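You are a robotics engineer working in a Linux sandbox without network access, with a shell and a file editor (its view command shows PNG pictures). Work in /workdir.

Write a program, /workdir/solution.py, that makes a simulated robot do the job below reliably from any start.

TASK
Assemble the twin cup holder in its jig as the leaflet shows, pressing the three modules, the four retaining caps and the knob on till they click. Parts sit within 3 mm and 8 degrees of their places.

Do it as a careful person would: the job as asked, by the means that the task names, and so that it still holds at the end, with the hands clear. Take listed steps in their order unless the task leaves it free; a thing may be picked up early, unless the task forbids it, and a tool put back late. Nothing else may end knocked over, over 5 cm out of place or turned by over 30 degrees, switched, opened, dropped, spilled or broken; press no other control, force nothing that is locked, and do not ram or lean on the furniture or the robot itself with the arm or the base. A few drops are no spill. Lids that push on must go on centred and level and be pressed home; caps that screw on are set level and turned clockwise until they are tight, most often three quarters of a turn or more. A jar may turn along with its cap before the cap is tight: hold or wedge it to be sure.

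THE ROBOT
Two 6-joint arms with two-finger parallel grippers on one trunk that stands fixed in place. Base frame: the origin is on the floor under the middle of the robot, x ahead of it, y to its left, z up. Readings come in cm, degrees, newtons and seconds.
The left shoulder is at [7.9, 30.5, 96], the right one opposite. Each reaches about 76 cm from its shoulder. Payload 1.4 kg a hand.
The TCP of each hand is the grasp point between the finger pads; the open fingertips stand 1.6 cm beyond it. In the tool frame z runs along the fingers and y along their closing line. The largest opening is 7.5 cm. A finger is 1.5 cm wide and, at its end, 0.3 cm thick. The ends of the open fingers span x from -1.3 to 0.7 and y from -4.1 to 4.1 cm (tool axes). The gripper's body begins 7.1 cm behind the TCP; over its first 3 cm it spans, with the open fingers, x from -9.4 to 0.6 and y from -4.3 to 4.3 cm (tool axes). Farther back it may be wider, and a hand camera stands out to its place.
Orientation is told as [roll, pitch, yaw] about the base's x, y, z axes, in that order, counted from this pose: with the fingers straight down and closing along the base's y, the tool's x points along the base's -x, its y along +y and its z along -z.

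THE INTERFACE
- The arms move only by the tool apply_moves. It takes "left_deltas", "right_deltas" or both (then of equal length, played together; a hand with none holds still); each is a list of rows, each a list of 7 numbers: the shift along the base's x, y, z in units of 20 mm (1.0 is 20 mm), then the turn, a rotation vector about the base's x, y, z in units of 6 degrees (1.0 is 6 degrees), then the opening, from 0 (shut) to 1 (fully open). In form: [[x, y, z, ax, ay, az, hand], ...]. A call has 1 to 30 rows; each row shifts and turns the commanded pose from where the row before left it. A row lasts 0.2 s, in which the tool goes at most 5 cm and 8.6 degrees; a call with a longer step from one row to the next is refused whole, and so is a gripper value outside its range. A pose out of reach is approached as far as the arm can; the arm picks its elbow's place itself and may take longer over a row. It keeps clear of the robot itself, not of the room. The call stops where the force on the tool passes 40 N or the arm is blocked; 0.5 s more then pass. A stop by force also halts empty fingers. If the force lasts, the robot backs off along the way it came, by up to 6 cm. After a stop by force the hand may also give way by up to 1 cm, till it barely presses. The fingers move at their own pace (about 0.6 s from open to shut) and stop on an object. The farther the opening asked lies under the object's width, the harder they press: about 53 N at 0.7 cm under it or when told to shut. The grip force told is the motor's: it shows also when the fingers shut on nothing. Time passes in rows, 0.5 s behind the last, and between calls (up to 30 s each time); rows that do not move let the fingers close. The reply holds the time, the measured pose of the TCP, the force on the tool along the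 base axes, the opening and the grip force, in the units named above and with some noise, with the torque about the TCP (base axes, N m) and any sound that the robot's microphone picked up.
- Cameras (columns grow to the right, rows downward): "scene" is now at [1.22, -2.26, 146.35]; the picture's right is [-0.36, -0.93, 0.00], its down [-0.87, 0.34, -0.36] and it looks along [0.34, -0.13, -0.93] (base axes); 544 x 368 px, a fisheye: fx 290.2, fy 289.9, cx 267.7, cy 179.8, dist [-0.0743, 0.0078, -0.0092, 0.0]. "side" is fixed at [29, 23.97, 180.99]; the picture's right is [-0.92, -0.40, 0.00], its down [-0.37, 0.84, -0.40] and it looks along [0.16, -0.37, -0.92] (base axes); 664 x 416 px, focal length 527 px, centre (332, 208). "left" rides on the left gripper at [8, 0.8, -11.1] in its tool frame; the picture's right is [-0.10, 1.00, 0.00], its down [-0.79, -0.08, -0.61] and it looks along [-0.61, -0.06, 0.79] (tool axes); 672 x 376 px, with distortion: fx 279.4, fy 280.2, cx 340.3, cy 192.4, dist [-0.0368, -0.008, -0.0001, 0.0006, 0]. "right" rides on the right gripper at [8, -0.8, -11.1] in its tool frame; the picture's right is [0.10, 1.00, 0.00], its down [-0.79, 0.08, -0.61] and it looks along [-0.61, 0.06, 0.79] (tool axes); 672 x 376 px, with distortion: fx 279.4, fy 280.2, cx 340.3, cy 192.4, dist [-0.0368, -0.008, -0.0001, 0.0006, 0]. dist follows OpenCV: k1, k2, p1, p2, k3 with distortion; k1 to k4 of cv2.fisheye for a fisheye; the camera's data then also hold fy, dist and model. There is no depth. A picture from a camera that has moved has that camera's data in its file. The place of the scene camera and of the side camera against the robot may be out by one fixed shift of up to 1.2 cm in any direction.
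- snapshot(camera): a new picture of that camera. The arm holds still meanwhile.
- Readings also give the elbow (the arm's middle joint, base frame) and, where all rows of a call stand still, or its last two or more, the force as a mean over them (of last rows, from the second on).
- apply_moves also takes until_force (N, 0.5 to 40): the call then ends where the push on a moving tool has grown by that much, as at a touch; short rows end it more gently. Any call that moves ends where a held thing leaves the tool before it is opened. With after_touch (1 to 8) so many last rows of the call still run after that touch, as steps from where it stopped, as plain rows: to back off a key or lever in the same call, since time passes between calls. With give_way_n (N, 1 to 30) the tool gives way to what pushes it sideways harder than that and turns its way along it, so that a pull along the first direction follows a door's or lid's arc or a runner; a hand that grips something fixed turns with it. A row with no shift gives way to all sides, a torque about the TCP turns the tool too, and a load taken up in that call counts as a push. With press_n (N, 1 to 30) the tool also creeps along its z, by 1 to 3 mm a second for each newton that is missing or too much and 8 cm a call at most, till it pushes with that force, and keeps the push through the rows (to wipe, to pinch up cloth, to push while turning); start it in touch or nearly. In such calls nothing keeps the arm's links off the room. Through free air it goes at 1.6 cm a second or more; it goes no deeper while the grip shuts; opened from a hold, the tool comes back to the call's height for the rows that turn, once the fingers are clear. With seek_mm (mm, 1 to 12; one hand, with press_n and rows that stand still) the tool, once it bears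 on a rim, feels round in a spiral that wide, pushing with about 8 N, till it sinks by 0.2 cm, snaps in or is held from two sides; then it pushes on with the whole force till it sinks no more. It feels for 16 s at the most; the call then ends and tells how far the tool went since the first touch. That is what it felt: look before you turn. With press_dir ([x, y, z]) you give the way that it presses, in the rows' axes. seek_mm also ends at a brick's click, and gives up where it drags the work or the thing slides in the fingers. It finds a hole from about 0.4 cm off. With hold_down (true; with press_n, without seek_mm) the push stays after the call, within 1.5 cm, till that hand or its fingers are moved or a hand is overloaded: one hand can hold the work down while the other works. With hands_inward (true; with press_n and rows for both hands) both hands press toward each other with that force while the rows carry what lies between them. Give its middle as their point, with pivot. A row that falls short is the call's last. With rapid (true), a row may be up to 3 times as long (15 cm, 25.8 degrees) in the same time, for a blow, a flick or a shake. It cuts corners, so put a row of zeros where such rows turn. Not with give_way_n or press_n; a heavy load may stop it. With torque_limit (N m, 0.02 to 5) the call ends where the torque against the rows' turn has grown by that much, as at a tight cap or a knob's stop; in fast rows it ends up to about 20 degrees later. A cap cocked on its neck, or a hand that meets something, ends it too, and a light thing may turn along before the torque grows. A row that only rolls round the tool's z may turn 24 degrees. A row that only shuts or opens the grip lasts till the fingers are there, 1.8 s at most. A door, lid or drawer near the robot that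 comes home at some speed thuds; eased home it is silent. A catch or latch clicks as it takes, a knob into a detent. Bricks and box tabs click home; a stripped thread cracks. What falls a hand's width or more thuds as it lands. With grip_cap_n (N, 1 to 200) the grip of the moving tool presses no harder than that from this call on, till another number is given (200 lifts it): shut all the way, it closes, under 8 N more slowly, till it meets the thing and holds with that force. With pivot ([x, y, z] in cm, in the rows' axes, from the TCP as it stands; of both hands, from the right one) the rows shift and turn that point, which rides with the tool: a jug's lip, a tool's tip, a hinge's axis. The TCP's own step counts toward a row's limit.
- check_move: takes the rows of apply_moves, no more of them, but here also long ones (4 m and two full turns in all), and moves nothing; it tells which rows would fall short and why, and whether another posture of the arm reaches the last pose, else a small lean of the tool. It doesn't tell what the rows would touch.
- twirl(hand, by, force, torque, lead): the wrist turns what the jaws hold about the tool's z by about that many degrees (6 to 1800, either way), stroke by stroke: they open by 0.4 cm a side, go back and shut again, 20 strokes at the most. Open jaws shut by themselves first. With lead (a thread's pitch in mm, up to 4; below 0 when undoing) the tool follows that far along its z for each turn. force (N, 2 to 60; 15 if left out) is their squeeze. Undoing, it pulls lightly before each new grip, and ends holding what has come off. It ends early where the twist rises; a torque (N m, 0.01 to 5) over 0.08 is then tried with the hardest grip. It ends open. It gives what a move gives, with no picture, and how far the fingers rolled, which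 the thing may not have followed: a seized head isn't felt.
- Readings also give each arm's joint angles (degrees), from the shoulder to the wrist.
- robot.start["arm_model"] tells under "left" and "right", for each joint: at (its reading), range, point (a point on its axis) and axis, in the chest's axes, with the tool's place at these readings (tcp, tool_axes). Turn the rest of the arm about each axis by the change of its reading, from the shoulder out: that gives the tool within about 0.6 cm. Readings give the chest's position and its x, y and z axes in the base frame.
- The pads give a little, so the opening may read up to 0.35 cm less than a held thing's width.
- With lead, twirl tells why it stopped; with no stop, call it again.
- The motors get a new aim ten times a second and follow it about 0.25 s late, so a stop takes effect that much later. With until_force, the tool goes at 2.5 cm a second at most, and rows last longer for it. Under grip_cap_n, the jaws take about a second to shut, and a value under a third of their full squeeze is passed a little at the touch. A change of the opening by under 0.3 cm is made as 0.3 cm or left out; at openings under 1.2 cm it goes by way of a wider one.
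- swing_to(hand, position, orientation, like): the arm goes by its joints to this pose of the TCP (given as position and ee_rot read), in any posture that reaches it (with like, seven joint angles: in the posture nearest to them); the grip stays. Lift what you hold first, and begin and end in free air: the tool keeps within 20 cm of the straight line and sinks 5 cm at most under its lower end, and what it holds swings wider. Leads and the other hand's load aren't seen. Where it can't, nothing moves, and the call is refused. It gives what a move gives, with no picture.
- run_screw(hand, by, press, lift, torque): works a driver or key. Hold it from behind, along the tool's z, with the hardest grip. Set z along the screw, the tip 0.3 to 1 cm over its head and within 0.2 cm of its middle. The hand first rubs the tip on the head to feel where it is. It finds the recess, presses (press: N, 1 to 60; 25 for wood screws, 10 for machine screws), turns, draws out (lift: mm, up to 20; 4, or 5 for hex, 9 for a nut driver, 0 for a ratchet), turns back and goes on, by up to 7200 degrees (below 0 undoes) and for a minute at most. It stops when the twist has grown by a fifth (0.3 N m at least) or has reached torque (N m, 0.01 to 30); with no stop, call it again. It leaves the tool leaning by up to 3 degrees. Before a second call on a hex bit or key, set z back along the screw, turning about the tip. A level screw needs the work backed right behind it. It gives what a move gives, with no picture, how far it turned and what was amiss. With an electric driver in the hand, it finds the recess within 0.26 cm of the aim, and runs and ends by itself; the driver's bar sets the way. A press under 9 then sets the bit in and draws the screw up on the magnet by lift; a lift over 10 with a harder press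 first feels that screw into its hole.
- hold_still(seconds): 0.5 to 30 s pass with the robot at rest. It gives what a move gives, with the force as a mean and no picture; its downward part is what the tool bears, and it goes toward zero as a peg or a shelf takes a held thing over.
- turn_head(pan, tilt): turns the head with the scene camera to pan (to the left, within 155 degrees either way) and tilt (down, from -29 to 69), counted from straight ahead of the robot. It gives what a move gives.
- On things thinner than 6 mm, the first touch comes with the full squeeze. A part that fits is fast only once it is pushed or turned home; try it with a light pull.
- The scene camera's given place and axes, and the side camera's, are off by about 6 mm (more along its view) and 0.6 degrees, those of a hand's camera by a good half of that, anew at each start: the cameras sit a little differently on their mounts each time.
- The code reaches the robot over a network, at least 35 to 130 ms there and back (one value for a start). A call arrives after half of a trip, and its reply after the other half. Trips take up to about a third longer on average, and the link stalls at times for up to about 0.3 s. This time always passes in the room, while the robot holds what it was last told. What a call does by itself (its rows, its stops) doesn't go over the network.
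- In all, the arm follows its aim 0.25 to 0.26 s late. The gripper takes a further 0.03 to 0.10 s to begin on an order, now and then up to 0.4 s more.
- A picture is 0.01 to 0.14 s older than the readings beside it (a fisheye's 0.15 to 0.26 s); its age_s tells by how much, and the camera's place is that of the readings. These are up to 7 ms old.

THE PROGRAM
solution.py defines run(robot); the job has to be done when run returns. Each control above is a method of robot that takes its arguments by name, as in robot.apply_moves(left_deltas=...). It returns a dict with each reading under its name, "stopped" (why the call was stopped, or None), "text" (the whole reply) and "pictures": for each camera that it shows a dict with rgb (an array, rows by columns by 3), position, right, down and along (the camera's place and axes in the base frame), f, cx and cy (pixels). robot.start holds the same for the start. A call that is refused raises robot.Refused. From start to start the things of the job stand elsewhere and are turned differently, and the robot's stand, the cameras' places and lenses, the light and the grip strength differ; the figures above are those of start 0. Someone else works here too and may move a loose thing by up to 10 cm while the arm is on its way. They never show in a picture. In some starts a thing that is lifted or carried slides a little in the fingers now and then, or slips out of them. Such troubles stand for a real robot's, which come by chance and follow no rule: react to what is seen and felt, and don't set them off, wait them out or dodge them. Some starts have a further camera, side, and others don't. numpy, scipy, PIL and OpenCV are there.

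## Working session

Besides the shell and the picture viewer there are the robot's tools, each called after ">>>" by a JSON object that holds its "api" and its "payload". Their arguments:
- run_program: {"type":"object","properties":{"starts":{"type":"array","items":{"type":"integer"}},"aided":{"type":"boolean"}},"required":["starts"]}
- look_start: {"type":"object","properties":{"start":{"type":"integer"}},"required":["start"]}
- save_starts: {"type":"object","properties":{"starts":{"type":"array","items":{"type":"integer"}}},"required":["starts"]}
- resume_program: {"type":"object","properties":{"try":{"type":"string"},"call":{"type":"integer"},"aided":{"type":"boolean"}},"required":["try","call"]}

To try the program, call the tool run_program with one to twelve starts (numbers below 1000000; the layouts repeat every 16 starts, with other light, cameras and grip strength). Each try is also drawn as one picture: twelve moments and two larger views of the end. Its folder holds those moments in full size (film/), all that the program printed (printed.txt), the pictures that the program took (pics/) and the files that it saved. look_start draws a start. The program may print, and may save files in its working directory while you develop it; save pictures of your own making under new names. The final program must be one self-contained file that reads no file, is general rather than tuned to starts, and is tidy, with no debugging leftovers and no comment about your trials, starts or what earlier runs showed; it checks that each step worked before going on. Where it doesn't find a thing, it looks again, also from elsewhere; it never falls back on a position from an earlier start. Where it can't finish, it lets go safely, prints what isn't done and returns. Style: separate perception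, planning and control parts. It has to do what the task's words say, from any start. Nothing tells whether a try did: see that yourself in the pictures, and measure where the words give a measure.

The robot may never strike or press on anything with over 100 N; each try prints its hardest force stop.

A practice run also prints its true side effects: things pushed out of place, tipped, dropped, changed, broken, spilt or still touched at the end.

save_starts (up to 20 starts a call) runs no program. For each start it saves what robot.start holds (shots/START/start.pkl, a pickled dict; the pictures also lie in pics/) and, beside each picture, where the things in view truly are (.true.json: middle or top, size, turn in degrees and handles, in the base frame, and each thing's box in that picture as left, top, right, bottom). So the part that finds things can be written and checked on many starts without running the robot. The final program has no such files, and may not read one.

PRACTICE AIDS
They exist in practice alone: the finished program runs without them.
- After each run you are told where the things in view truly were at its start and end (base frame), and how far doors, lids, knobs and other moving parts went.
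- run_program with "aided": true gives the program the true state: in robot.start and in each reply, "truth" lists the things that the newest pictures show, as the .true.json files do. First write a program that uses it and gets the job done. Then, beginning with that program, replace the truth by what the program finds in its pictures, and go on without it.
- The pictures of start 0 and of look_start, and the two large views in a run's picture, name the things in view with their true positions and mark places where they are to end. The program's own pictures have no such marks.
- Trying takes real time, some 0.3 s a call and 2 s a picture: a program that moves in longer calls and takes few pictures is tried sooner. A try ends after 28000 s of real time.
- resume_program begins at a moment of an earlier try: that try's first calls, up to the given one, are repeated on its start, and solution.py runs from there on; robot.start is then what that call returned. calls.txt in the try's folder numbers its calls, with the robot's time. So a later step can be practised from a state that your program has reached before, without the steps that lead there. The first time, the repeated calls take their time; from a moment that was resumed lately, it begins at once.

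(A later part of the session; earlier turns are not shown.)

>>> {"api": "run_program", "payload": {"starts": [86,102,118,134,150,166,182,81,80,85], "aided": true}}

```text
start 86: the program ran to its end; ended at 198 s after 106 calls; force stops 0; side effects: none; picture: runs/026_start86/film.png
truly, at the start (base frame, cm): blue well mat middle [39.7, 9.4, 74.4], turned 21.0 degrees; white light ring middle [63.9, 6.7, 74.4], turned -122.0 degrees; blue well mat middle [54.1, 21.6, 74.4], turned -161.0 degrees; white light ring middle [67.9, -38.9, 74.4], turned -164.0 degrees; orange grip finger middle [44.5, 24.5, 75.4], turned -53.0 degrees; orange grip finger middle [79.3, 16.4, 75.4], turned -174.0 degrees; orange grip finger middle [56.7, 29.3, 75.4], turned 147.0 degrees; orange grip finger middle [47.8, 7.2, 75.4], turned -16.0 degrees; orange grip finger middle [54.6, 13.8, 75.4], turned -83.0 degrees; orange grip finger middle [72.5, 16.5, 75.4], turned 11.0 degrees; black trim bezel middle [66.1, -14.0, 74.4], turned -96.0 degrees; black charger module middle [39.6, -10.3, 75.0], turned 28.0 degrees; yellow lamp module middle [41.6, -31.4, 74.7], turned 120.0 degrees; green dimmer module middle [51.4, -37.1, 74.9], turned -135.0 degrees; silver dimmer knob middle [37.8, -26.5, 74.7], turned 71.0 degrees; white retaining cap middle [49.5, -26.8, 74.6], turned -178.0 degrees
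truly, at the end (base frame, cm): blue well mat middle [39.7, 9.4, 74.4], turned 21.0 degrees; white light ring middle [63.9, 6.7, 74.4], turned -122.0 degrees; blue well mat middle [54.1, 21.6, 74.4], turned -161.0 degrees; white light ring middle [67.9, -38.9, 74.4], turned -164.0 degrees; orange grip finger middle [44.5, 24.5, 75.4], turned -53.0 degrees; orange grip finger middle [72.1, 16.9, 75.2], turned -178.0 degrees; orange grip finger middle [56.7, 29.3, 75.4], turned 147.0 degrees; orange grip finger middle [47.8, 7.2, 75.4], turned -16.0 degrees; orange grip finger middle [54.6, 13.8, 75.4], turned -83.0 degrees; orange grip finger middle [61.7, 18.4, 74.9], turned -1.0 degrees; black trim bezel middle [66.1, -14.0, 74.4], turned -96.0 degrees; black charger module middle [39.6, -10.3, 75.0], turned 28.0 degrees; yellow lamp module middle [41.6, -31.4, 74.7], turned 120.0 degrees; green dimmer module middle [51.4, -37.1, 74.9], turned -135.0 degrees; silver dimmer knob middle [37.8, -26.5, 74.7], turned 71.0 degrees; white retaining cap middle [49.5, -26.8, 74.6], turned -178.0 degrees

start 102: the program ran to its end; ended at 386 s after 214 calls; force stops 0; side effects: none; picture: runs/026_start102/film.png
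truly, at the start (base frame, cm): blue well mat middle [39.7, 9.4, 74.4], turned 21.0 degrees; white light ring middle [63.9, 6.7, 74.4], turned -122.0 degrees; blue well mat middle [54.1, 21.6, 74.4], turned -161.0 degrees; white light ring middle [67.9, -38.9, 74.4], turned -164.0 degrees; orange grip finger middle [44.5, 24.5, 75.4], turned -53.0 degrees; orange grip finger middle [79.3, 16.4, 75.4], turned -174.0 degrees; orange grip finger middle [56.7, 29.3, 75.4], turned 147.0 degrees; orange grip finger middle [47.8, 7.2, 75.4], turned -16.0 degrees; orange grip finger middle [54.6, 13.8, 75.4], turned -83.0 degrees; orange grip finger middle [72.5, 16.5, 75.4], turned 11.0 degrees; black trim bezel middle [66.1, -14.0, 74.4], turned -96.0 degrees; black charger module middle [39.6, -10.3, 75.0], turned 28.0 degrees; yellow lamp module middle [41.6, -31.4, 74.7], turned 120.0 degrees; green dimmer module middle [51.4, -37.1, 74.9], turned -135.0 degrees; silver dimmer knob middle [37.8, -26.5, 74.7], turned 71.0 degrees; white retaining cap middle [49.5, -26.8, 74.6], turned -178.0 degrees
truly, at the end (base frame, cm): blue well mat middle [39.7, 9.4, 74.4], turned 21.0 degrees; white light ring middle [63.9, 6.7, 74.4], turned -122.0 degrees; blue well mat middle [54.1, 21.6, 74.4], turned -161.0 degrees; white light ring middle [67.9, -38.9, 74.4], turned -164.0 degrees; orange grip finger middle [44.5, 24.5, 75.4], turned -53.0 degrees; orange grip finger middle [71.4, 16.8, 75.2], turned -179.0 degrees; orange grip finger middle [56.7, 29.3, 75.4], turned 147.0 degrees; orange grip finger middle [47.8, 7.2, 75.4], turned -16.0 degrees; orange grip finger middle [54.6, 13.8, 75.4], turned -83.0 degrees; orange grip finger middle [63.6, 18.0, 74.9], turned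 -174.0 degrees; black trim bezel middle [66.1, -14.0, 74.4], turned -96.0 degrees; black charger module middle [39.6, -10.3, 75.0], turned 28.0 degrees; yellow lamp module middle [41.6, -31.4, 74.7], turned 120.0 degrees; green dimmer module middle [51.4, -37.1, 74.9], turned -135.0 degrees; silver dimmer knob middle [37.8, -26.5, 74.7], turned 71.0 degrees; white retaining cap middle [49.5, -26.8, 74.6], turned -178.0 degrees

start 118: the program ran to its end; ended at 126 s after 65 calls; force stops 0; side effects: none; picture: runs/026_start118/film.png
truly, at the start (base frame, cm): blue well mat middle [39.7, 9.4, 74.4], turned 21.0 degrees; white light ring middle [63.9, 6.7, 74.4], turned -122.0 degrees; blue well mat middle [54.1, 21.6, 74.4], turned -161.0 degrees; white light ring middle [67.9, -38.9, 74.4], turned -164.0 degrees; orange grip finger middle [44.5, 24.5, 75.4], turned -53.0 degrees; orange grip finger middle [79.3, 16.4, 75.4], turned -174.0 degrees; orange grip finger middle [56.7, 29.3, 75.4], turned 147.0 degrees; orange grip finger middle [47.8, 7.2, 75.4], turned -16.0 degrees; orange grip finger middle [54.6, 13.8, 75.4], turned -83.0 degrees; orange grip finger middle [72.5, 16.5, 75.4], turned 11.0 degrees; black trim bezel middle [66.1, -14.0, 74.4], turned -96.0 degrees; black charger module middle [39.6, -10.3, 75.0], turned 28.0 degrees; yellow lamp module middle [41.6, -31.4, 74.7], turned 120.0 degrees; green dimmer module middle [51.4, -37.1, 74.9], turned -135.0 degrees; silver dimmer knob middle [37.8, -26.5, 74.7], turned 71.0 degrees; white retaining cap middle [49.5, -26.8, 74.6], turned -178.0 degrees
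truly, at the end (base frame, cm): blue well mat middle [39.7, 9.4, 74.4], turned 21.0 degrees; white light ring middle [63.9, 6.7, 74.4], turned -122.0 degrees; blue well mat middle [54.1, 21.6, 74.4], turned -161.0 degrees; white light ring middle [67.9, -38.9, 74.4], turned -164.0 degrees; orange grip finger middle [44.5, 24.5, 75.4], turned -53.0 degrees; orange grip finger middle [77.3, 15.5, 75.2], turned -175.0 degrees; orange grip finger middle [56.7, 29.3, 75.4], turned 147.0 degrees; orange grip finger middle [47.8, 7.2, 75.4], turned -16.0 degrees; orange grip finger middle [54.6, 13.8, 75.4], turned -83.0 degrees; orange grip finger middle [68.9, 17.6, 74.9], turned 19.0 degrees; black trim bezel middle [66.1, -14.0, 74.4], turned -96.0 degrees; black charger module middle [39.6, -10.3, 75.0], turned 28.0 degrees; yellow lamp module middle [41.6, -31.4, 74.7], turned 120.0 degrees; green dimmer module middle [51.4, -37.1, 74.9], turned -135.0 degrees; silver dimmer knob middle [37.8, -26.5, 74.7], turned 71.0 degrees; white retaining cap middle [49.5, -26.8, 74.6], turned -178.0 degrees

start 134: the program ran to its end; ended at 327 s after 191 calls; force stops 0; side effects: none; picture: runs/026_start134/film.png
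truly, at the start (base frame, cm): blue well mat middle [39.7, 9.4, 74.4], turned 21.0 degrees; white light ring middle [63.9, 6.7, 74.4], turned -122.0 degrees; blue well mat middle [54.1, 21.6, 74.4], turned -161.0 degrees; white light ring middle [67.9, -38.9, 74.4], turned -164.0 degrees; orange grip finger middle [44.5, 24.5, 75.4], turned -53.0 degrees; orange grip finger middle [79.3, 16.4, 75.4], turned -174.0 degrees; orange grip finger middle [56.7, 29.3, 75.4], turned 147.0 degrees; orange grip finger middle [47.8, 7.2, 75.4], turned -16.0 degrees; orange grip finger middle [54.6, 13.8, 75.4], turned -83.0 degrees; orange grip finger middle [72.5, 16.5, 75.4], turned 11.0 degrees; black trim bezel middle [66.1, -14.0, 74.4], turned -96.0 degrees; black charger module middle [39.6, -10.3, 75.0], turned 28.0 degrees; yellow lamp module middle [41.6, -31.4, 74.7], turned 120.0 degrees; green dimmer module middle [51.4, -37.1, 74.9], turned -135.0 degrees; silver dimmer knob middle [37.8, -26.5, 74.7], turned 71.0 degrees; white retaining cap middle [49.5, -26.8, 74.6], turned -178.0 degrees
truly, at the end (base frame, cm): blue well mat middle [39.7, 9.4, 74.4], turned 21.0 degrees; white light ring middle [63.9, 6.7, 74.4], turned -122.0 degrees; blue well mat middle [54.1, 21.6, 74.4], turned -161.0 degrees; white light ring middle [67.9, -38.9, 74.4], turned -164.0 degrees; orange grip finger middle [44.5, 24.5, 75.4], turned -53.0 degrees; orange grip finger middle [71.5, 14.3, 75.2], turned -178.0 degrees; orange grip finger middle [56.7, 29.3, 75.4], turned 147.0 degrees; orange grip finger middle [47.8, 7.2, 75.4], turned -16.0 degrees; orange grip finger middle [54.6, 13.8, 75.4], turned -83.0 degrees; orange grip finger middle [60.9, 19.0, 74.9], turned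 -170.0 degrees; black trim bezel middle [66.1, -14.0, 74.4], turned -96.0 degrees; black charger module middle [39.6, -10.3, 75.0], turned 28.0 degrees; yellow lamp module middle [41.6, -31.4, 74.7], turned 120.0 degrees; green dimmer module middle [51.4, -37.1, 74.9], turned -135.0 degrees; silver dimmer knob middle [37.8, -26.5, 74.7], turned 71.0 degrees; white retaining cap middle [49.5, -26.8, 74.6], turned -178.0 degrees

start 150: the program ran to its end; ended at 304 s after 169 calls; force stops 0; side effects: none; picture: runs/026_start150/film.png
truly, at the start (base frame, cm): blue well mat middle [39.7, 9.4, 74.4], turned 21.0 degrees; white light ring middle [63.9, 6.7, 74.4], turned -122.0 degrees; blue well mat middle [54.1, 21.6, 74.4], turned -161.0 degrees; white light ring middle [67.9, -38.9, 74.4], turned -164.0 degrees; orange grip finger middle [44.5, 24.5, 75.4], turned -53.0 degrees; orange grip finger middle [79.3, 16.4, 75.4], turned -174.0 degrees; orange grip finger middle [56.7, 29.3, 75.4], turned 147.0 degrees; orange grip finger middle [47.8, 7.2, 75.4], turned -16.0 degrees; orange grip finger middle [54.6, 13.8, 75.4], turned -83.0 degrees; orange grip finger middle [72.5, 16.5, 75.4], turned 11.0 degrees; black trim bezel middle [66.1, -14.0, 74.4], turned -96.0 degrees; black charger module middle [39.6, -10.3, 75.0], turned 28.0 degrees; yellow lamp module middle [41.6, -31.4, 74.7], turned 120.0 degrees; green dimmer module middle [51.4, -37.1, 74.9], turned -135.0 degrees; silver dimmer knob middle [37.8, -26.5, 74.7], turned 71.0 degrees; white retaining cap middle [49.5, -26.8, 74.6], turned -178.0 degrees
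truly, at the end (base frame, cm): blue well mat middle [39.7, 9.4, 74.4], turned 21.0 degrees; white light ring middle [63.9, 6.7, 74.4], turned -122.0 degrees; blue well mat middle [54.1, 21.6, 74.4], turned -161.0 degrees; white light ring middle [67.9, -38.9, 74.4], turned -164.0 degrees; orange grip finger middle [44.5, 24.5, 75.4], turned -53.0 degrees; orange grip finger middle [68.9, 20.7, 75.2], turned -173.0 degrees; orange grip finger middle [56.7, 29.3, 75.4], turned 147.0 degrees; orange grip finger middle [47.8, 7.2, 75.4], turned -16.0 degrees; orange grip finger middle [54.6, 13.8, 75.4], turned -83.0 degrees; orange grip finger middle [59.7, 16.9, 74.9], turned -174.0 degrees; black trim bezel middle [66.1, -14.0, 74.4], turned -96.0 degrees; black charger module middle [39.6, -10.3, 75.0], turned 28.0 degrees; yellow lamp module middle [41.6, -31.4, 74.7], turned 120.0 degrees; green dimmer module middle [51.4, -37.1, 74.9], turned -135.0 degrees; silver dimmer knob middle [37.8, -26.5, 74.7], turned 71.0 degrees; white retaining cap middle [49.5, -26.8, 74.6], turned -178.0 degrees

start 166: the program ran to its end; ended at 124 s after 66 calls; force stops 0; side effects: none; picture: runs/026_start166/film.png
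truly, at the start (base frame, cm): blue well mat middle [39.7, 9.4, 74.4], turned 21.0 degrees; white light ring middle [63.9, 6.7, 74.4], turned -122.0 degrees; blue well mat middle [54.1, 21.6, 74.4], turned -161.0 degrees; white light ring middle [67.9, -38.9, 74.4], turned -164.0 degrees; orange grip finger middle [44.5, 24.5, 75.4], turned -53.0 degrees; orange grip finger middle [79.3, 16.4, 75.4], turned -174.0 degrees; orange grip finger middle [56.7, 29.3, 75.4], turned 147.0 degrees; orange grip finger middle [47.8, 7.2, 75.4], turned -16.0 degrees; orange grip finger middle [54.6, 13.8, 75.4], turned -83.0 degrees; orange grip finger middle [72.5, 16.5, 75.4], turned 11.0 degrees; black trim bezel middle [66.1, -14.0, 74.4], turned -96.0 degrees; black charger module middle [39.6, -10.3, 75.0], turned 28.0 degrees; yellow lamp module middle [41.6, -31.4, 74.7], turned 120.0 degrees; green dimmer module middle [51.4, -37.1, 74.9], turned -135.0 degrees; silver dimmer knob middle [37.8, -26.5, 74.7], turned 71.0 degrees; white retaining cap middle [49.5, -26.8, 74.6], turned -178.0 degrees
truly, at the end (base frame, cm): blue well mat middle [39.7, 9.4, 74.4], turned 21.0 degrees; white light ring middle [63.9, 6.7, 74.4], turned -122.0 degrees; blue well mat middle [54.1, 21.6, 74.4], turned -161.0 degrees; white light ring middle [67.9, -38.9, 74.4], turned -164.0 degrees; orange grip finger middle [44.5, 24.5, 75.4], turned -53.0 degrees; orange grip finger middle [77.8, 15.9, 75.2], turned -179.0 degrees; orange grip finger middle [56.7, 29.3, 75.4], turned 147.0 degrees; orange grip finger middle [47.8, 7.2, 75.4], turned -16.0 degrees; orange grip finger middle [54.6, 13.8, 75.4], turned -83.0 degrees; orange grip finger middle [68.8, 18.1, 74.9], turned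 18.0 degrees; black trim bezel middle [66.1, -14.0, 74.4], turned -96.0 degrees; black charger module middle [39.6, -10.3, 75.0], turned 28.0 degrees; yellow lamp module middle [41.6, -31.4, 74.7], turned 120.0 degrees; green dimmer module middle [51.4, -37.1, 74.9], turned -135.0 degrees; silver dimmer knob middle [37.8, -26.5, 74.7], turned 71.0 degrees; white retaining cap middle [49.5, -26.8, 74.6], turned -178.0 degrees

start 182: the program ran to its end; ended at 131 s after 67 calls; force stops 0; side effects: none; picture: runs/026_start182/film.png
truly, at the start (base frame, cm): blue well mat middle [39.7, 9.4, 74.4], turned 21.0 degrees; white light ring middle [63.9, 6.7, 74.4], turned -122.0 degrees; blue well mat middle [54.1, 21.6, 74.4], turned -161.0 degrees; white light ring middle [67.9, -38.9, 74.4], turned -164.0 degrees; orange grip finger middle [44.5, 24.5, 75.4], turned -53.0 degrees; orange grip finger middle [79.3, 16.4, 75.4], turned -174.0 degrees; orange grip finger middle [56.7, 29.3, 75.4], turned 147.0 degrees; orange grip finger middle [47.8, 7.2, 75.4], turned -16.0 degrees; orange grip finger middle [54.6, 13.8, 75.4], turned -83.0 degrees; orange grip finger middle [72.5, 16.5, 75.4], turned 11.0 degrees; black trim bezel middle [66.1, -14.0, 74.4], turned -96.0 degrees; black charger module middle [39.6, -10.3, 75.0], turned 28.0 degrees; yellow lamp module middle [41.6, -31.4, 74.7], turned 120.0 degrees; green dimmer module middle [51.4, -37.1, 74.9], turned -135.0 degrees; silver dimmer knob middle [37.8, -26.5, 74.7], turned 71.0 degrees; white retaining cap middle [49.5, -26.8, 74.6], turned -178.0 degrees
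truly, at the end (base frame, cm): blue well mat middle [39.7, 9.4, 74.4], turned 21.0 degrees; white light ring middle [63.9, 6.7, 74.4], turned -122.0 degrees; blue well mat middle [54.1, 21.6, 74.4], turned -161.0 degrees; white light ring middle [67.9, -38.9, 74.4], turned -164.0 degrees; orange grip finger middle [44.5, 24.5, 75.4], turned -53.0 degrees; orange grip finger middle [77.9, 15.8, 75.2], turned -179.0 degrees; orange grip finger middle [56.7, 29.3, 75.4], turned 147.0 degrees; orange grip finger middle [47.8, 7.2, 75.4], turned -16.0 degrees; orange grip finger middle [54.6, 13.8, 75.4], turned -83.0 degrees; orange grip finger middle [66.5, 19.6, 75.4], turned 10.0 degrees; black trim bezel middle [66.1, -14.0, 74.4], turned -96.0 degrees; black charger module middle [39.6, -10.3, 75.0], turned 28.0 degrees; yellow lamp module middle [41.6, -31.4, 74.7], turned 120.0 degrees; green dimmer module middle [51.4, -37.1, 74.9], turned -135.0 degrees; silver dimmer knob middle [37.8, -26.5, 74.7], turned 71.0 degrees; white retaining cap middle [49.5, -26.8, 74.6], turned -178.0 degrees

start 81: the program ran to its end; ended at 137 s after 69 calls; force stops 0; side effects: none; picture: runs/026_start81/film.png
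truly, at the start (base frame, cm): blue well mat middle [52.7, 19.7, 74.4], turned -85.0 degrees; white light ring middle [68.5, 12.0, 74.4], turned -90.0 degrees; blue well mat middle [42.3, 11.9, 74.4], turned 90.0 degrees; white light ring middle [65.6, -27.3, 74.4], turned 68.0 degrees; orange grip finger middle [41.3, -2.7, 75.4], turned -108.0 degrees; orange grip finger middle [35.4, -4.4, 75.4], turned -163.0 degrees; orange grip finger middle [75.5, 7.9, 75.4], turned -80.0 degrees; orange grip finger middle [69.3, 23.7, 75.4], turned 29.0 degrees; orange grip finger middle [35.2, 23.7, 75.4], turned 108.0 degrees; orange grip finger middle [60.9, 25.9, 75.4], turned -124.0 degrees; black trim bezel middle [66.3, -7.3, 74.4], turned -96.0 degrees; black charger module middle [37.8, -21.5, 75.0], turned -143.0 degrees; yellow lamp module middle [41.8, -7.8, 74.7], turned -59.0 degrees; green dimmer module middle [49.6, -25.7, 74.9], turned 59.0 degrees; silver dimmer knob middle [52.4, -37.9, 74.7], turned -86.0 degrees; white retaining cap middle [44.6, -26.1, 74.6], turned 121.0 degrees
truly, at the end (base frame, cm): blue well mat middle [52.7, 19.7, 74.4], turned -85.0 degrees; white light ring middle [68.5, 12.0, 74.4], turned -90.0 degrees; blue well mat middle [42.3, 11.9, 74.4], turned 90.0 degrees; white light ring middle [65.6, -27.3, 74.4], turned 68.0 degrees; orange grip finger middle [41.3, -2.7, 75.4], turned -108.0 degrees; orange grip finger middle [35.4, -4.4, 75.4], turned -163.0 degrees; orange grip finger middle [70.5, 5.5, 75.4], turned -80.0 degrees; orange grip finger middle [69.3, 23.7, 75.4], turned 29.0 degrees; orange grip finger middle [35.2, 23.7, 75.4], turned 108.0 degrees; orange grip finger middle [60.9, 25.9, 75.4], turned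 -124.0 degrees; black trim bezel middle [66.3, -7.3, 74.4], turned -96.0 degrees; black charger module middle [37.8, -21.5, 75.0], turned -143.0 degrees; yellow lamp module middle [41.8, -7.8, 74.7], turned -59.0 degrees; green dimmer module middle [49.6, -25.7, 74.9], turned 59.0 degrees; silver dimmer knob middle [52.4, -37.9, 74.7], turned -86.0 degrees; white retaining cap middle [44.6, -26.1, 74.6], turned 121.0 degrees

start 80: the program ran to its end; ended at 161 s after 91 calls; force stops 0; side effects: none; picture: runs/026_start80/film.png
truly, at the start (base frame, cm): blue well mat middle [41.3, 3.1, 74.4], turned 157.0 degrees; white light ring middle [59.1, 2.6, 74.4], turned 18.0 degrees; blue well mat middle [44.0, 15.5, 74.4], turned 63.0 degrees; white light ring middle [65.6, -39.3, 74.4], turned 86.0 degrees; orange grip finger middle [38.9, -21.6, 75.4], turned 28.0 degrees; orange grip finger middle [69.2, 7.1, 75.4], turned 62.0 degrees; orange grip finger middle [51.4, 11.9, 75.4], turned -92.0 degrees; orange grip finger middle [70.3, -1.2, 75.4], turned 152.0 degrees; orange grip finger middle [50.3, 7.5, 75.4], turned -14.0 degrees; orange grip finger middle [62.9, 13.5, 75.4], turned 179.0 degrees; black trim bezel middle [67.0, -17.5, 74.4], turned -90.0 degrees; black charger module middle [55.8, -44.2, 75.0], turned 15.0 degrees; yellow lamp module middle [47.7, -41.3, 74.7], turned -141.0 degrees; green dimmer module middle [38.2, -29.1, 74.9], turned -49.0 degrees; silver dimmer knob middle [35.8, -34.9, 74.7], turned -1.0 degrees; white retaining cap middle [35.6, -39.1, 74.6], turned 57.0 degrees
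truly, at the end (base frame, cm): blue well mat middle [50.4, -11.9, 75.3], turned 91.0 degrees; white light ring middle [59.1, 2.6, 74.4], turned 18.0 degrees; blue well mat middle [44.0, 15.5, 74.4], turned 63.0 degrees; white light ring middle [65.6, -39.3, 74.4], turned 86.0 degrees; orange grip finger middle [38.9, -21.6, 75.4], turned 28.0 degrees; orange grip finger middle [69.2, 7.1, 75.4], turned 62.0 degrees; orange grip finger middle [51.4, 11.9, 75.4], turned -92.0 degrees; orange grip finger middle [65.0, -2.5, 75.4], turned 152.0 degrees; orange grip finger middle [50.3, 7.5, 75.4], turned -14.0 degrees; orange grip finger middle [62.9, 13.5, 75.4], turned 179.0 degrees; black trim bezel middle [67.0, -17.5, 74.4], turned -90.0 degrees; black charger module middle [55.8, -44.2, 75.0], turned 15.0 degrees; yellow lamp module middle [47.7, -41.3, 74.7], turned -141.0 degrees; green dimmer module middle [38.2, -29.1, 74.9], turned -49.0 degrees; silver dimmer knob middle [35.8, -34.9, 74.7], turned -1.0 degrees; white retaining cap middle [35.6, -39.1, 74.6], turned 57.0 degrees

start 85: the program ran to its end; ended at 199 s after 110 calls; force stops 0; side effects: none; picture: runs/026_start85/film.png
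truly, at the start (base frame, cm): blue well mat middle [37.2, -23.5, 74.4], turned -62.0 degrees; white light ring middle [66.8, 10.4, 74.4], turned -88.0 degrees; blue well mat middle [79.1, 15.6, 74.4], turned 156.0 degrees; white light ring middle [68.7, -38.1, 74.4], turned 156.0 degrees; orange grip finger middle [71.4, 19.4, 75.4], turned 69.0 degrees; orange grip finger middle [47.8, 1.7, 75.4], turned -8.0 degrees; orange grip finger middle [52.1, 9.4, 75.4], turned 137.0 degrees; orange grip finger middle [40.3, 11.5, 75.4], turned -95.0 degrees; orange grip finger middle [51.8, 28.2, 75.4], turned 139.0 degrees; orange grip finger middle [46.0, 12.3, 75.4], turned -112.0 degrees; black trim bezel middle [68.9, -12.0, 74.4], turned -86.0 degrees; black charger module middle [51.6, -32.6, 75.0], turned -48.0 degrees; yellow lamp module middle [53.5, -39.8, 74.7], turned 68.0 degrees; green dimmer module middle [45.6, -31.8, 74.9], turned 124.0 degrees; silver dimmer knob middle [57.8, -30.3, 74.7], turned 120.0 degrees; white retaining cap middle [38.0, -9.4, 74.6], turned -24.0 degrees
truly, at the end (base frame, cm): blue well mat middle [50.3, -18.3, 75.3], turned -90.0 degrees; white light ring middle [66.0, 9.8, 74.4], turned -84.0 degrees; blue well mat middle [70.3, 16.4, 74.4], turned 167.0 degrees; white light ring middle [68.7, -38.1, 74.4], turned 156.0 degrees; orange grip finger middle [70.2, 20.8, 75.4], turned 32.0 degrees; orange grip finger middle [47.8, 1.7, 75.4], turned -8.0 degrees; orange grip finger middle [52.1, 9.4, 75.4], turned 137.0 degrees; orange grip finger middle [40.3, 11.5, 75.4], turned -95.0 degrees; orange grip finger middle [51.8, 28.2, 75.4], turned 139.0 degrees; orange grip finger middle [46.0, 12.3, 75.4], turned -112.0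 degrees; black trim bezel middle [68.9, -12.0, 74.4], turned -86.0 degrees; black charger module middle [51.6, -32.6, 75.0], turned -48.0 degrees; yellow lamp module middle [53.5, -39.8, 74.7], turned 68.0 degrees; green dimmer module middle [45.6, -31.8, 74.9], turned 124.0 degrees; silver dimmer knob middle [57.8, -30.3, 74.7], turned 120.0 degrees; white retaining cap middle [38.0, -9.4, 74.6], turned -24.0 degrees
```

```bash
cd /workdir/dev; for s in 86 102 118 134 150 166 182; do echo "== $s"; grep -E " (plan|on|dragged|FAR|SETBACK|END|CRASH|locate) " ../runs/026_start$s/out.txt | awk '{ if ($2=="dragged") printf " (%s %s %s)", $4,$5,$6; else if ($2=="plan") printf "\n%s plan %s %s %s %s c%s", $1,$5,$6,$8,$9,$11; else if ($2=="on") printf " on %s %s %s %s", $3,$4,$5,$6; else if ($2=="FAR") printf "\n FAR %s",$5; else if ($2=="SETBACK") printf " SETB %s %s %s",$6,$7,$8 }'; echo; done
```

```text
== 86

 FAR 74.66
64 plan left drag 70 70 c48.22 on 2.50 [-.14 .26 -.38 ([-1.82 1.74 -.19) ([-4.08 3.36 -.87) ([-7.35 4.10 -2.56)
 FAR 75.22
122 plan left drag 75 75 c53.65 on .30 [-.03 .25 -.26 ([-2.30 .07 -.63) ([-4.58 .23 -.74) ([-6.77 .20 -.77) ([-8.99 .26 -.77)
 FAR 73.76
149 plan left drag 73 73 c42.17 on 2.50 [.10 -.15 -.17 ([-2.26 .13 -1.27)
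 FAR 73.26
169 plan left drag 75 75 c41.75 on 2.50 [.02 .04 -.06 ([-1.83 .46 .07) ([-3.68 .85 .08) ([-5.50 1.18 .09) ([-7.30 1.55 -.01) ([-8.79 1.97 -.03)
 FAR 67.67
== 102

 FAR 75.35
68 plan left drag 75 75 c52.66 on .30 [-.17 .22 -.02 ([-2.04 .20 .09) ([-4.00 .07 .02) ([-5.83 -.18 .29) ([-7.96 -.21 -.47) ([-9.07 .13 -.48)
 FAR 75.42
236 plan left drag 70 70 c47.73 on 2.50 [.05 .36 -.16 ([-1.94 .83 -.42) ([-4.04 1.49 -.59) ([-6.43 2.30 -1.12)
 FAR 74.94
267 plan left drag 75 75 c53.83 on 2.50 [-.14 .31 -.00 ([-2.46 .47 -1.35)
 FAR 74.04
290 plan left drag 67 67 c51.49 on 2.50 [-.28 .13 -.08 ([-2.92 1.15 -1.99)
 FAR 74.13
312 plan left drag 67 67 c55.68 on 2.50 [-.27 .37 -.19 ([-2.86 1.16 -1.82)
 FAR 74.23
335 plan left drag 75 75 c56.48 on 2.50 [.07 .31 -.06 ([-1.83 .26 -.03) ([-4.58 .54 -2.07)
 FAR 72.85
358 plan left drag 58 58 c48.40 on 2.50 [-.07 .21 -.09 ([-1.99 .41 .01) ([-3.86 .48 .03) ([-5.60 .54 .02)
== 118

 FAR 73.95
67 plan left drag 70 70 c48.20 on 2.50 [-.10 .27 -.30 ([-1.85 1.60 -.38) ([-3.82 2.46 -.41) ([-6.29 4.24 -1.88)
 FAR 67.08
== 134

 FAR 74.61
65 plan left drag 75 75 c53.03 on .30 [.23 .37 .04 ([-1.68 .20 .02) ([-3.72 .09 -.00) ([-5.65 .02 .16) ([-7.80 .02 -.61) ([-9.20 .32 -.61)
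 FAR 74.57
235 plan left drag 70 70 c47.70 on 2.50 [-.05 .21 -.25 ([-2.06 .99 -.55) ([-4.39 1.52 -.77) ([-6.57 2.17 -.74) ([-8.59 2.99 -.77)
 FAR 73.51
266 plan left drag 75 75 c52.62 on 2.50 [-.02 .06 -.05 ([-1.91 .06 .08) ([-4.59 .23 -2.08)
 FAR 72.04
289 plan left drag 68 68 c46.24 on 2.50 [.16 .03 -.11 ([-1.45 -.48 .43) ([-3.23 -.95 .16) ([-4.95 -1.57 .18) ([-7.08 -2.35 -.21) ([-8.58 -2.63 -.11)
 FAR 67.65
== 150

 FAR 75.01
66 plan left drag 75 75 c52.73 on .30 [-.17 .27 -.03 ([-2.16 .13 .13) ([-4.16 .08 .11) ([-6.21 -.31 .16) ([-8.40 -.21 -.50) ([-9.16 .04 -.48)
 FAR 75.34
165 plan left drag 75 75 c50.42 on 1.00 [.24 .11 -.22 ([-1.54 -.17 .13) ([-3.58 -.05 -.58) ([-5.65 .07 -.55) ([-7.69 .04 -.54) ([-9.15 .06 -.48)
 FAR 73.40
198 plan left drag 68 68 c46.84 on 2.50 [.20 .25 -.23 ([-1.73 .68 -.12) ([-4.26 1.42 -2.01)
 FAR 72.70
222 plan left drag 67 67 c46.89 on 2.50 [-.03 .04 -.12 ([-1.85 -.77 -.23) ([-4.50 -1.18 -2.11)
 FAR 71.82
246 plan left drag 55 55 c45.03 on 2.50 [.30 -.25 .17 ([-2.51 -.07 -2.15)
 FAR 72.15
271 plan left drag 67 67 c49.01 on 2.50 [-.03 -.07 -.17 ([-1.37 .99 .13) ([-2.84 1.91 .12) ([-4.36 2.73 .12) ([-5.76 3.65 .09) ([-7.27 4.56 .08) ([-7.50 4.61 .03)
 FAR 64.08
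== 166

 FAR 73.19
66 plan left drag 70 70 c48.16 on 2.50 [-.16 .20 -.41 ([-1.83 1.53 -.31) ([-3.72 2.24 -.29) ([-6.29 4.08 -1.85)
 FAR 66.29
== 182

 FAR 73.66
68 plan left drag 70 70 c45.90
106 plan left drag 70 70 c47.79 on 2.50 [-.38 .13 -.27 ([-2.14 1.47 -.31) ([-4.06 2.42 -.34) ([-5.84 3.47 -.35) ([-7.67 4.45 -.38)
 FAR 67.56
```

```bash
cd /workdir/dev; cat cfg.json; echo; wc -l src/*.py; cat build.py; cat exp_debug.py; ls ../runs | tail -12
```

```text
{"all":["far"],"85":["far","mat"],"80":["far","mat"]}

   102 src/10_geometry.py
   176 src/20_shapes.py
   147 src/25_robot.py
   214 src/30_parts.py
   185 src/40_edges.py
   129 src/45_search.py
   353 src/47_finding.py
    79 src/50_calibration.py
    97 src/55_world.py
   186 src/57_watch.py
    80 src/58_survey.py
   103 src/60_clearance.py
   179 src/62_grasps.py
   110 src/63_drags.py
    41 src/64_paths.py
    47 src/66_views.py
   241 src/70_arm.py
   164 src/72_hands.py
   185 src/80_fit.py
   247 src/85_handle.py
    70 src/90_job.py
  3135 total
import sys,glob,re
src=''.join(open(f).read() for f in sorted(glob.glob('/workdir/dev/src/*.py')))
src=src.replace("import itertools\n","import itertools\nimport sys; sys.path.insert(0,'/workdir/dev'); from dbg import log, dump  #dbg\n",1)
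open('/workdir/dev/lib.py','w').write(src)
if len(sys.argv)>1:
    if sys.argv[1]=='final': src=''.join(l for l in src.splitlines(True) if '#dbg' not in l); extra=''
    elif sys.argv[1]=='debug': extra='\n'+open('/workdir/dev/exp_debug.py').read()
    else: extra='\n'+open(f'/workdir/dev/{sys.argv[1]}.py').read()
    open('/workdir/solution.py','w').write(src.rstrip('\n')+'\n'+extra)
# ---- development harness
import os,pickle,traceback,time,rec,json
START=int(os.getcwd().split('start')[-1].split('_')[0])
CFG=json.load(open('/workdir/dev/cfg.json'))
def save_state(job,robot):
    arms=job.hands.arms; keep={h:(a.robot,a.reply) for h,a in arms.items()}
    for a in arms.values(): a.robot=None; a.reply={k:v for k,v in a.reply.items() if k!='pictures'}
    S=dict(H=job.world.housing,parts=[(p.kind.name,p.pose,p.certainty,p.place) for p in job.world.parts],arms={h:({k:v for k,v in a.__dict__.items() if k!='calibration'},a.calibration.__dict__) for h,a in arms.items()})
    pickle.dump(S,open(f'state_{robot.n}.pkl','wb'))
    for h,a in arms.items(): a.robot,a.reply=keep[h]
    log('STATE',robot.n,'cpu',time.process_time(),'MB',__import__('resource').getrusage(0).ru_maxrss//1024)
def load_state(robot,path):
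    S=pickle.load(open(path,'rb')); job=Job.__new__(Job); arms={}
    for h,(d,c) in S['arms'].items():
        a=arms[h]=Arm.__new__(Arm); a.__dict__.update(d); a.robot=robot; a.calibration=Calibration.__new__(Calibration); a.calibration.__dict__.update(c)
    job.world=World(S['H']); job.world.parts=[Part(KINDS[n],w,c,p) for n,w,c,p in S['parts']]
    job.hands,job.watcher=Hands(arms,job.world),Watcher(job.world); job.scout=Scout(job.hands,job.watcher); job.handler=Handler(job.hands,job.watcher,job.scout)
    return job
INSERT=Fitter.insert; RNG=np.random.default_rng(START)
def dropping(self):
    Fitter.insert=INSERT; self._close_in()
    self.arm.slide(shift(*RNG.uniform(-2,2,2))@self.above(2.5))
    self.arm.set_grip(self.hold.width+1.5); self.arm.send([self.arm.aim]*3); self.arm.set_grip(0); log('DROPPED',self.kind.name)
    raise Halted('dropped')
def tumbling(self):
    Fitter.insert=INSERT; arm=self.arm; t=arm.tool; p=carry(t,PAD)
    t=shift(*p)@pose(turn(t[:3,1]*RNG.uniform(15,35)))@shift(*-p)@t
    if t[2,2]>arm.tool[2,2]+0.3 or lean_of(t)>55: t=arm.tool
    arm.slide(lifted(t,RNG.uniform(1,6)),0.6)
    arm.set_grip(self.hold.width+1.5); arm.send([arm.aim]*3); arm.set_grip(0); log('DROPPED',self.kind.name)
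    raise Halted('dropped')
def run(robot):
    robot=rec.Rec(robot); plan=CFG.get(str(START),CFG.get('all'))
    try:
        if CFG.get('resume'): robot.n=int(CFG['resume'].split('_')[-1][:-4]); job=load_state(robot,CFG['resume'])
        else: job=Job(robot); robot.note('H',H=job.world.housing); job.scout.take_stock(); save_state(job,robot)
        log('STOCK',[(k.name,job.world.missing(k)) for k in KINDS.values() if job.world.missing(k)])
        for name in plan or [k.name for k in KINDS.values() for _ in job.world.free_places(k)]:
            if name=='far':
                far=lambda p:min(norm(p.middle[:2]-BASE[h][:2]) for h in HANDS)
                for n in range(7):
                    p=max(job.world.loose(),key=far); log('FAR',p.kind.name,far(p))
                    if far(p)<70.2: break
                    try: job.handler.advance(p)
                    except Setback as e: log('SETBACK',repr(e))
                    if job.world.missing(p.kind): job.scout.search(p.kind,job.handler.lost_at)
            elif ':' in name:
                how,name=name.split(':'); Fitter.insert=dropping if how=='drop' else tumbling
                try: job.fit_one(KINDS[name]); log('DONE',name)
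                except Impasse as e: log('IMPASSE',e)
            else: job.fit_one(KINDS[name]); log('DONE',name)
            save_state(job,robot)
        job.hands.park(); log('END')
    except Exception:
        log('CRASH',traceback.format_exc()[-900:]); print(traceback.format_exc()[-200:])
025_start76
025_start79
026_start102
026_start118
026_start134
026_start150
026_start166
026_start182
026_start80
026_start81
026_start85
026_start86
```

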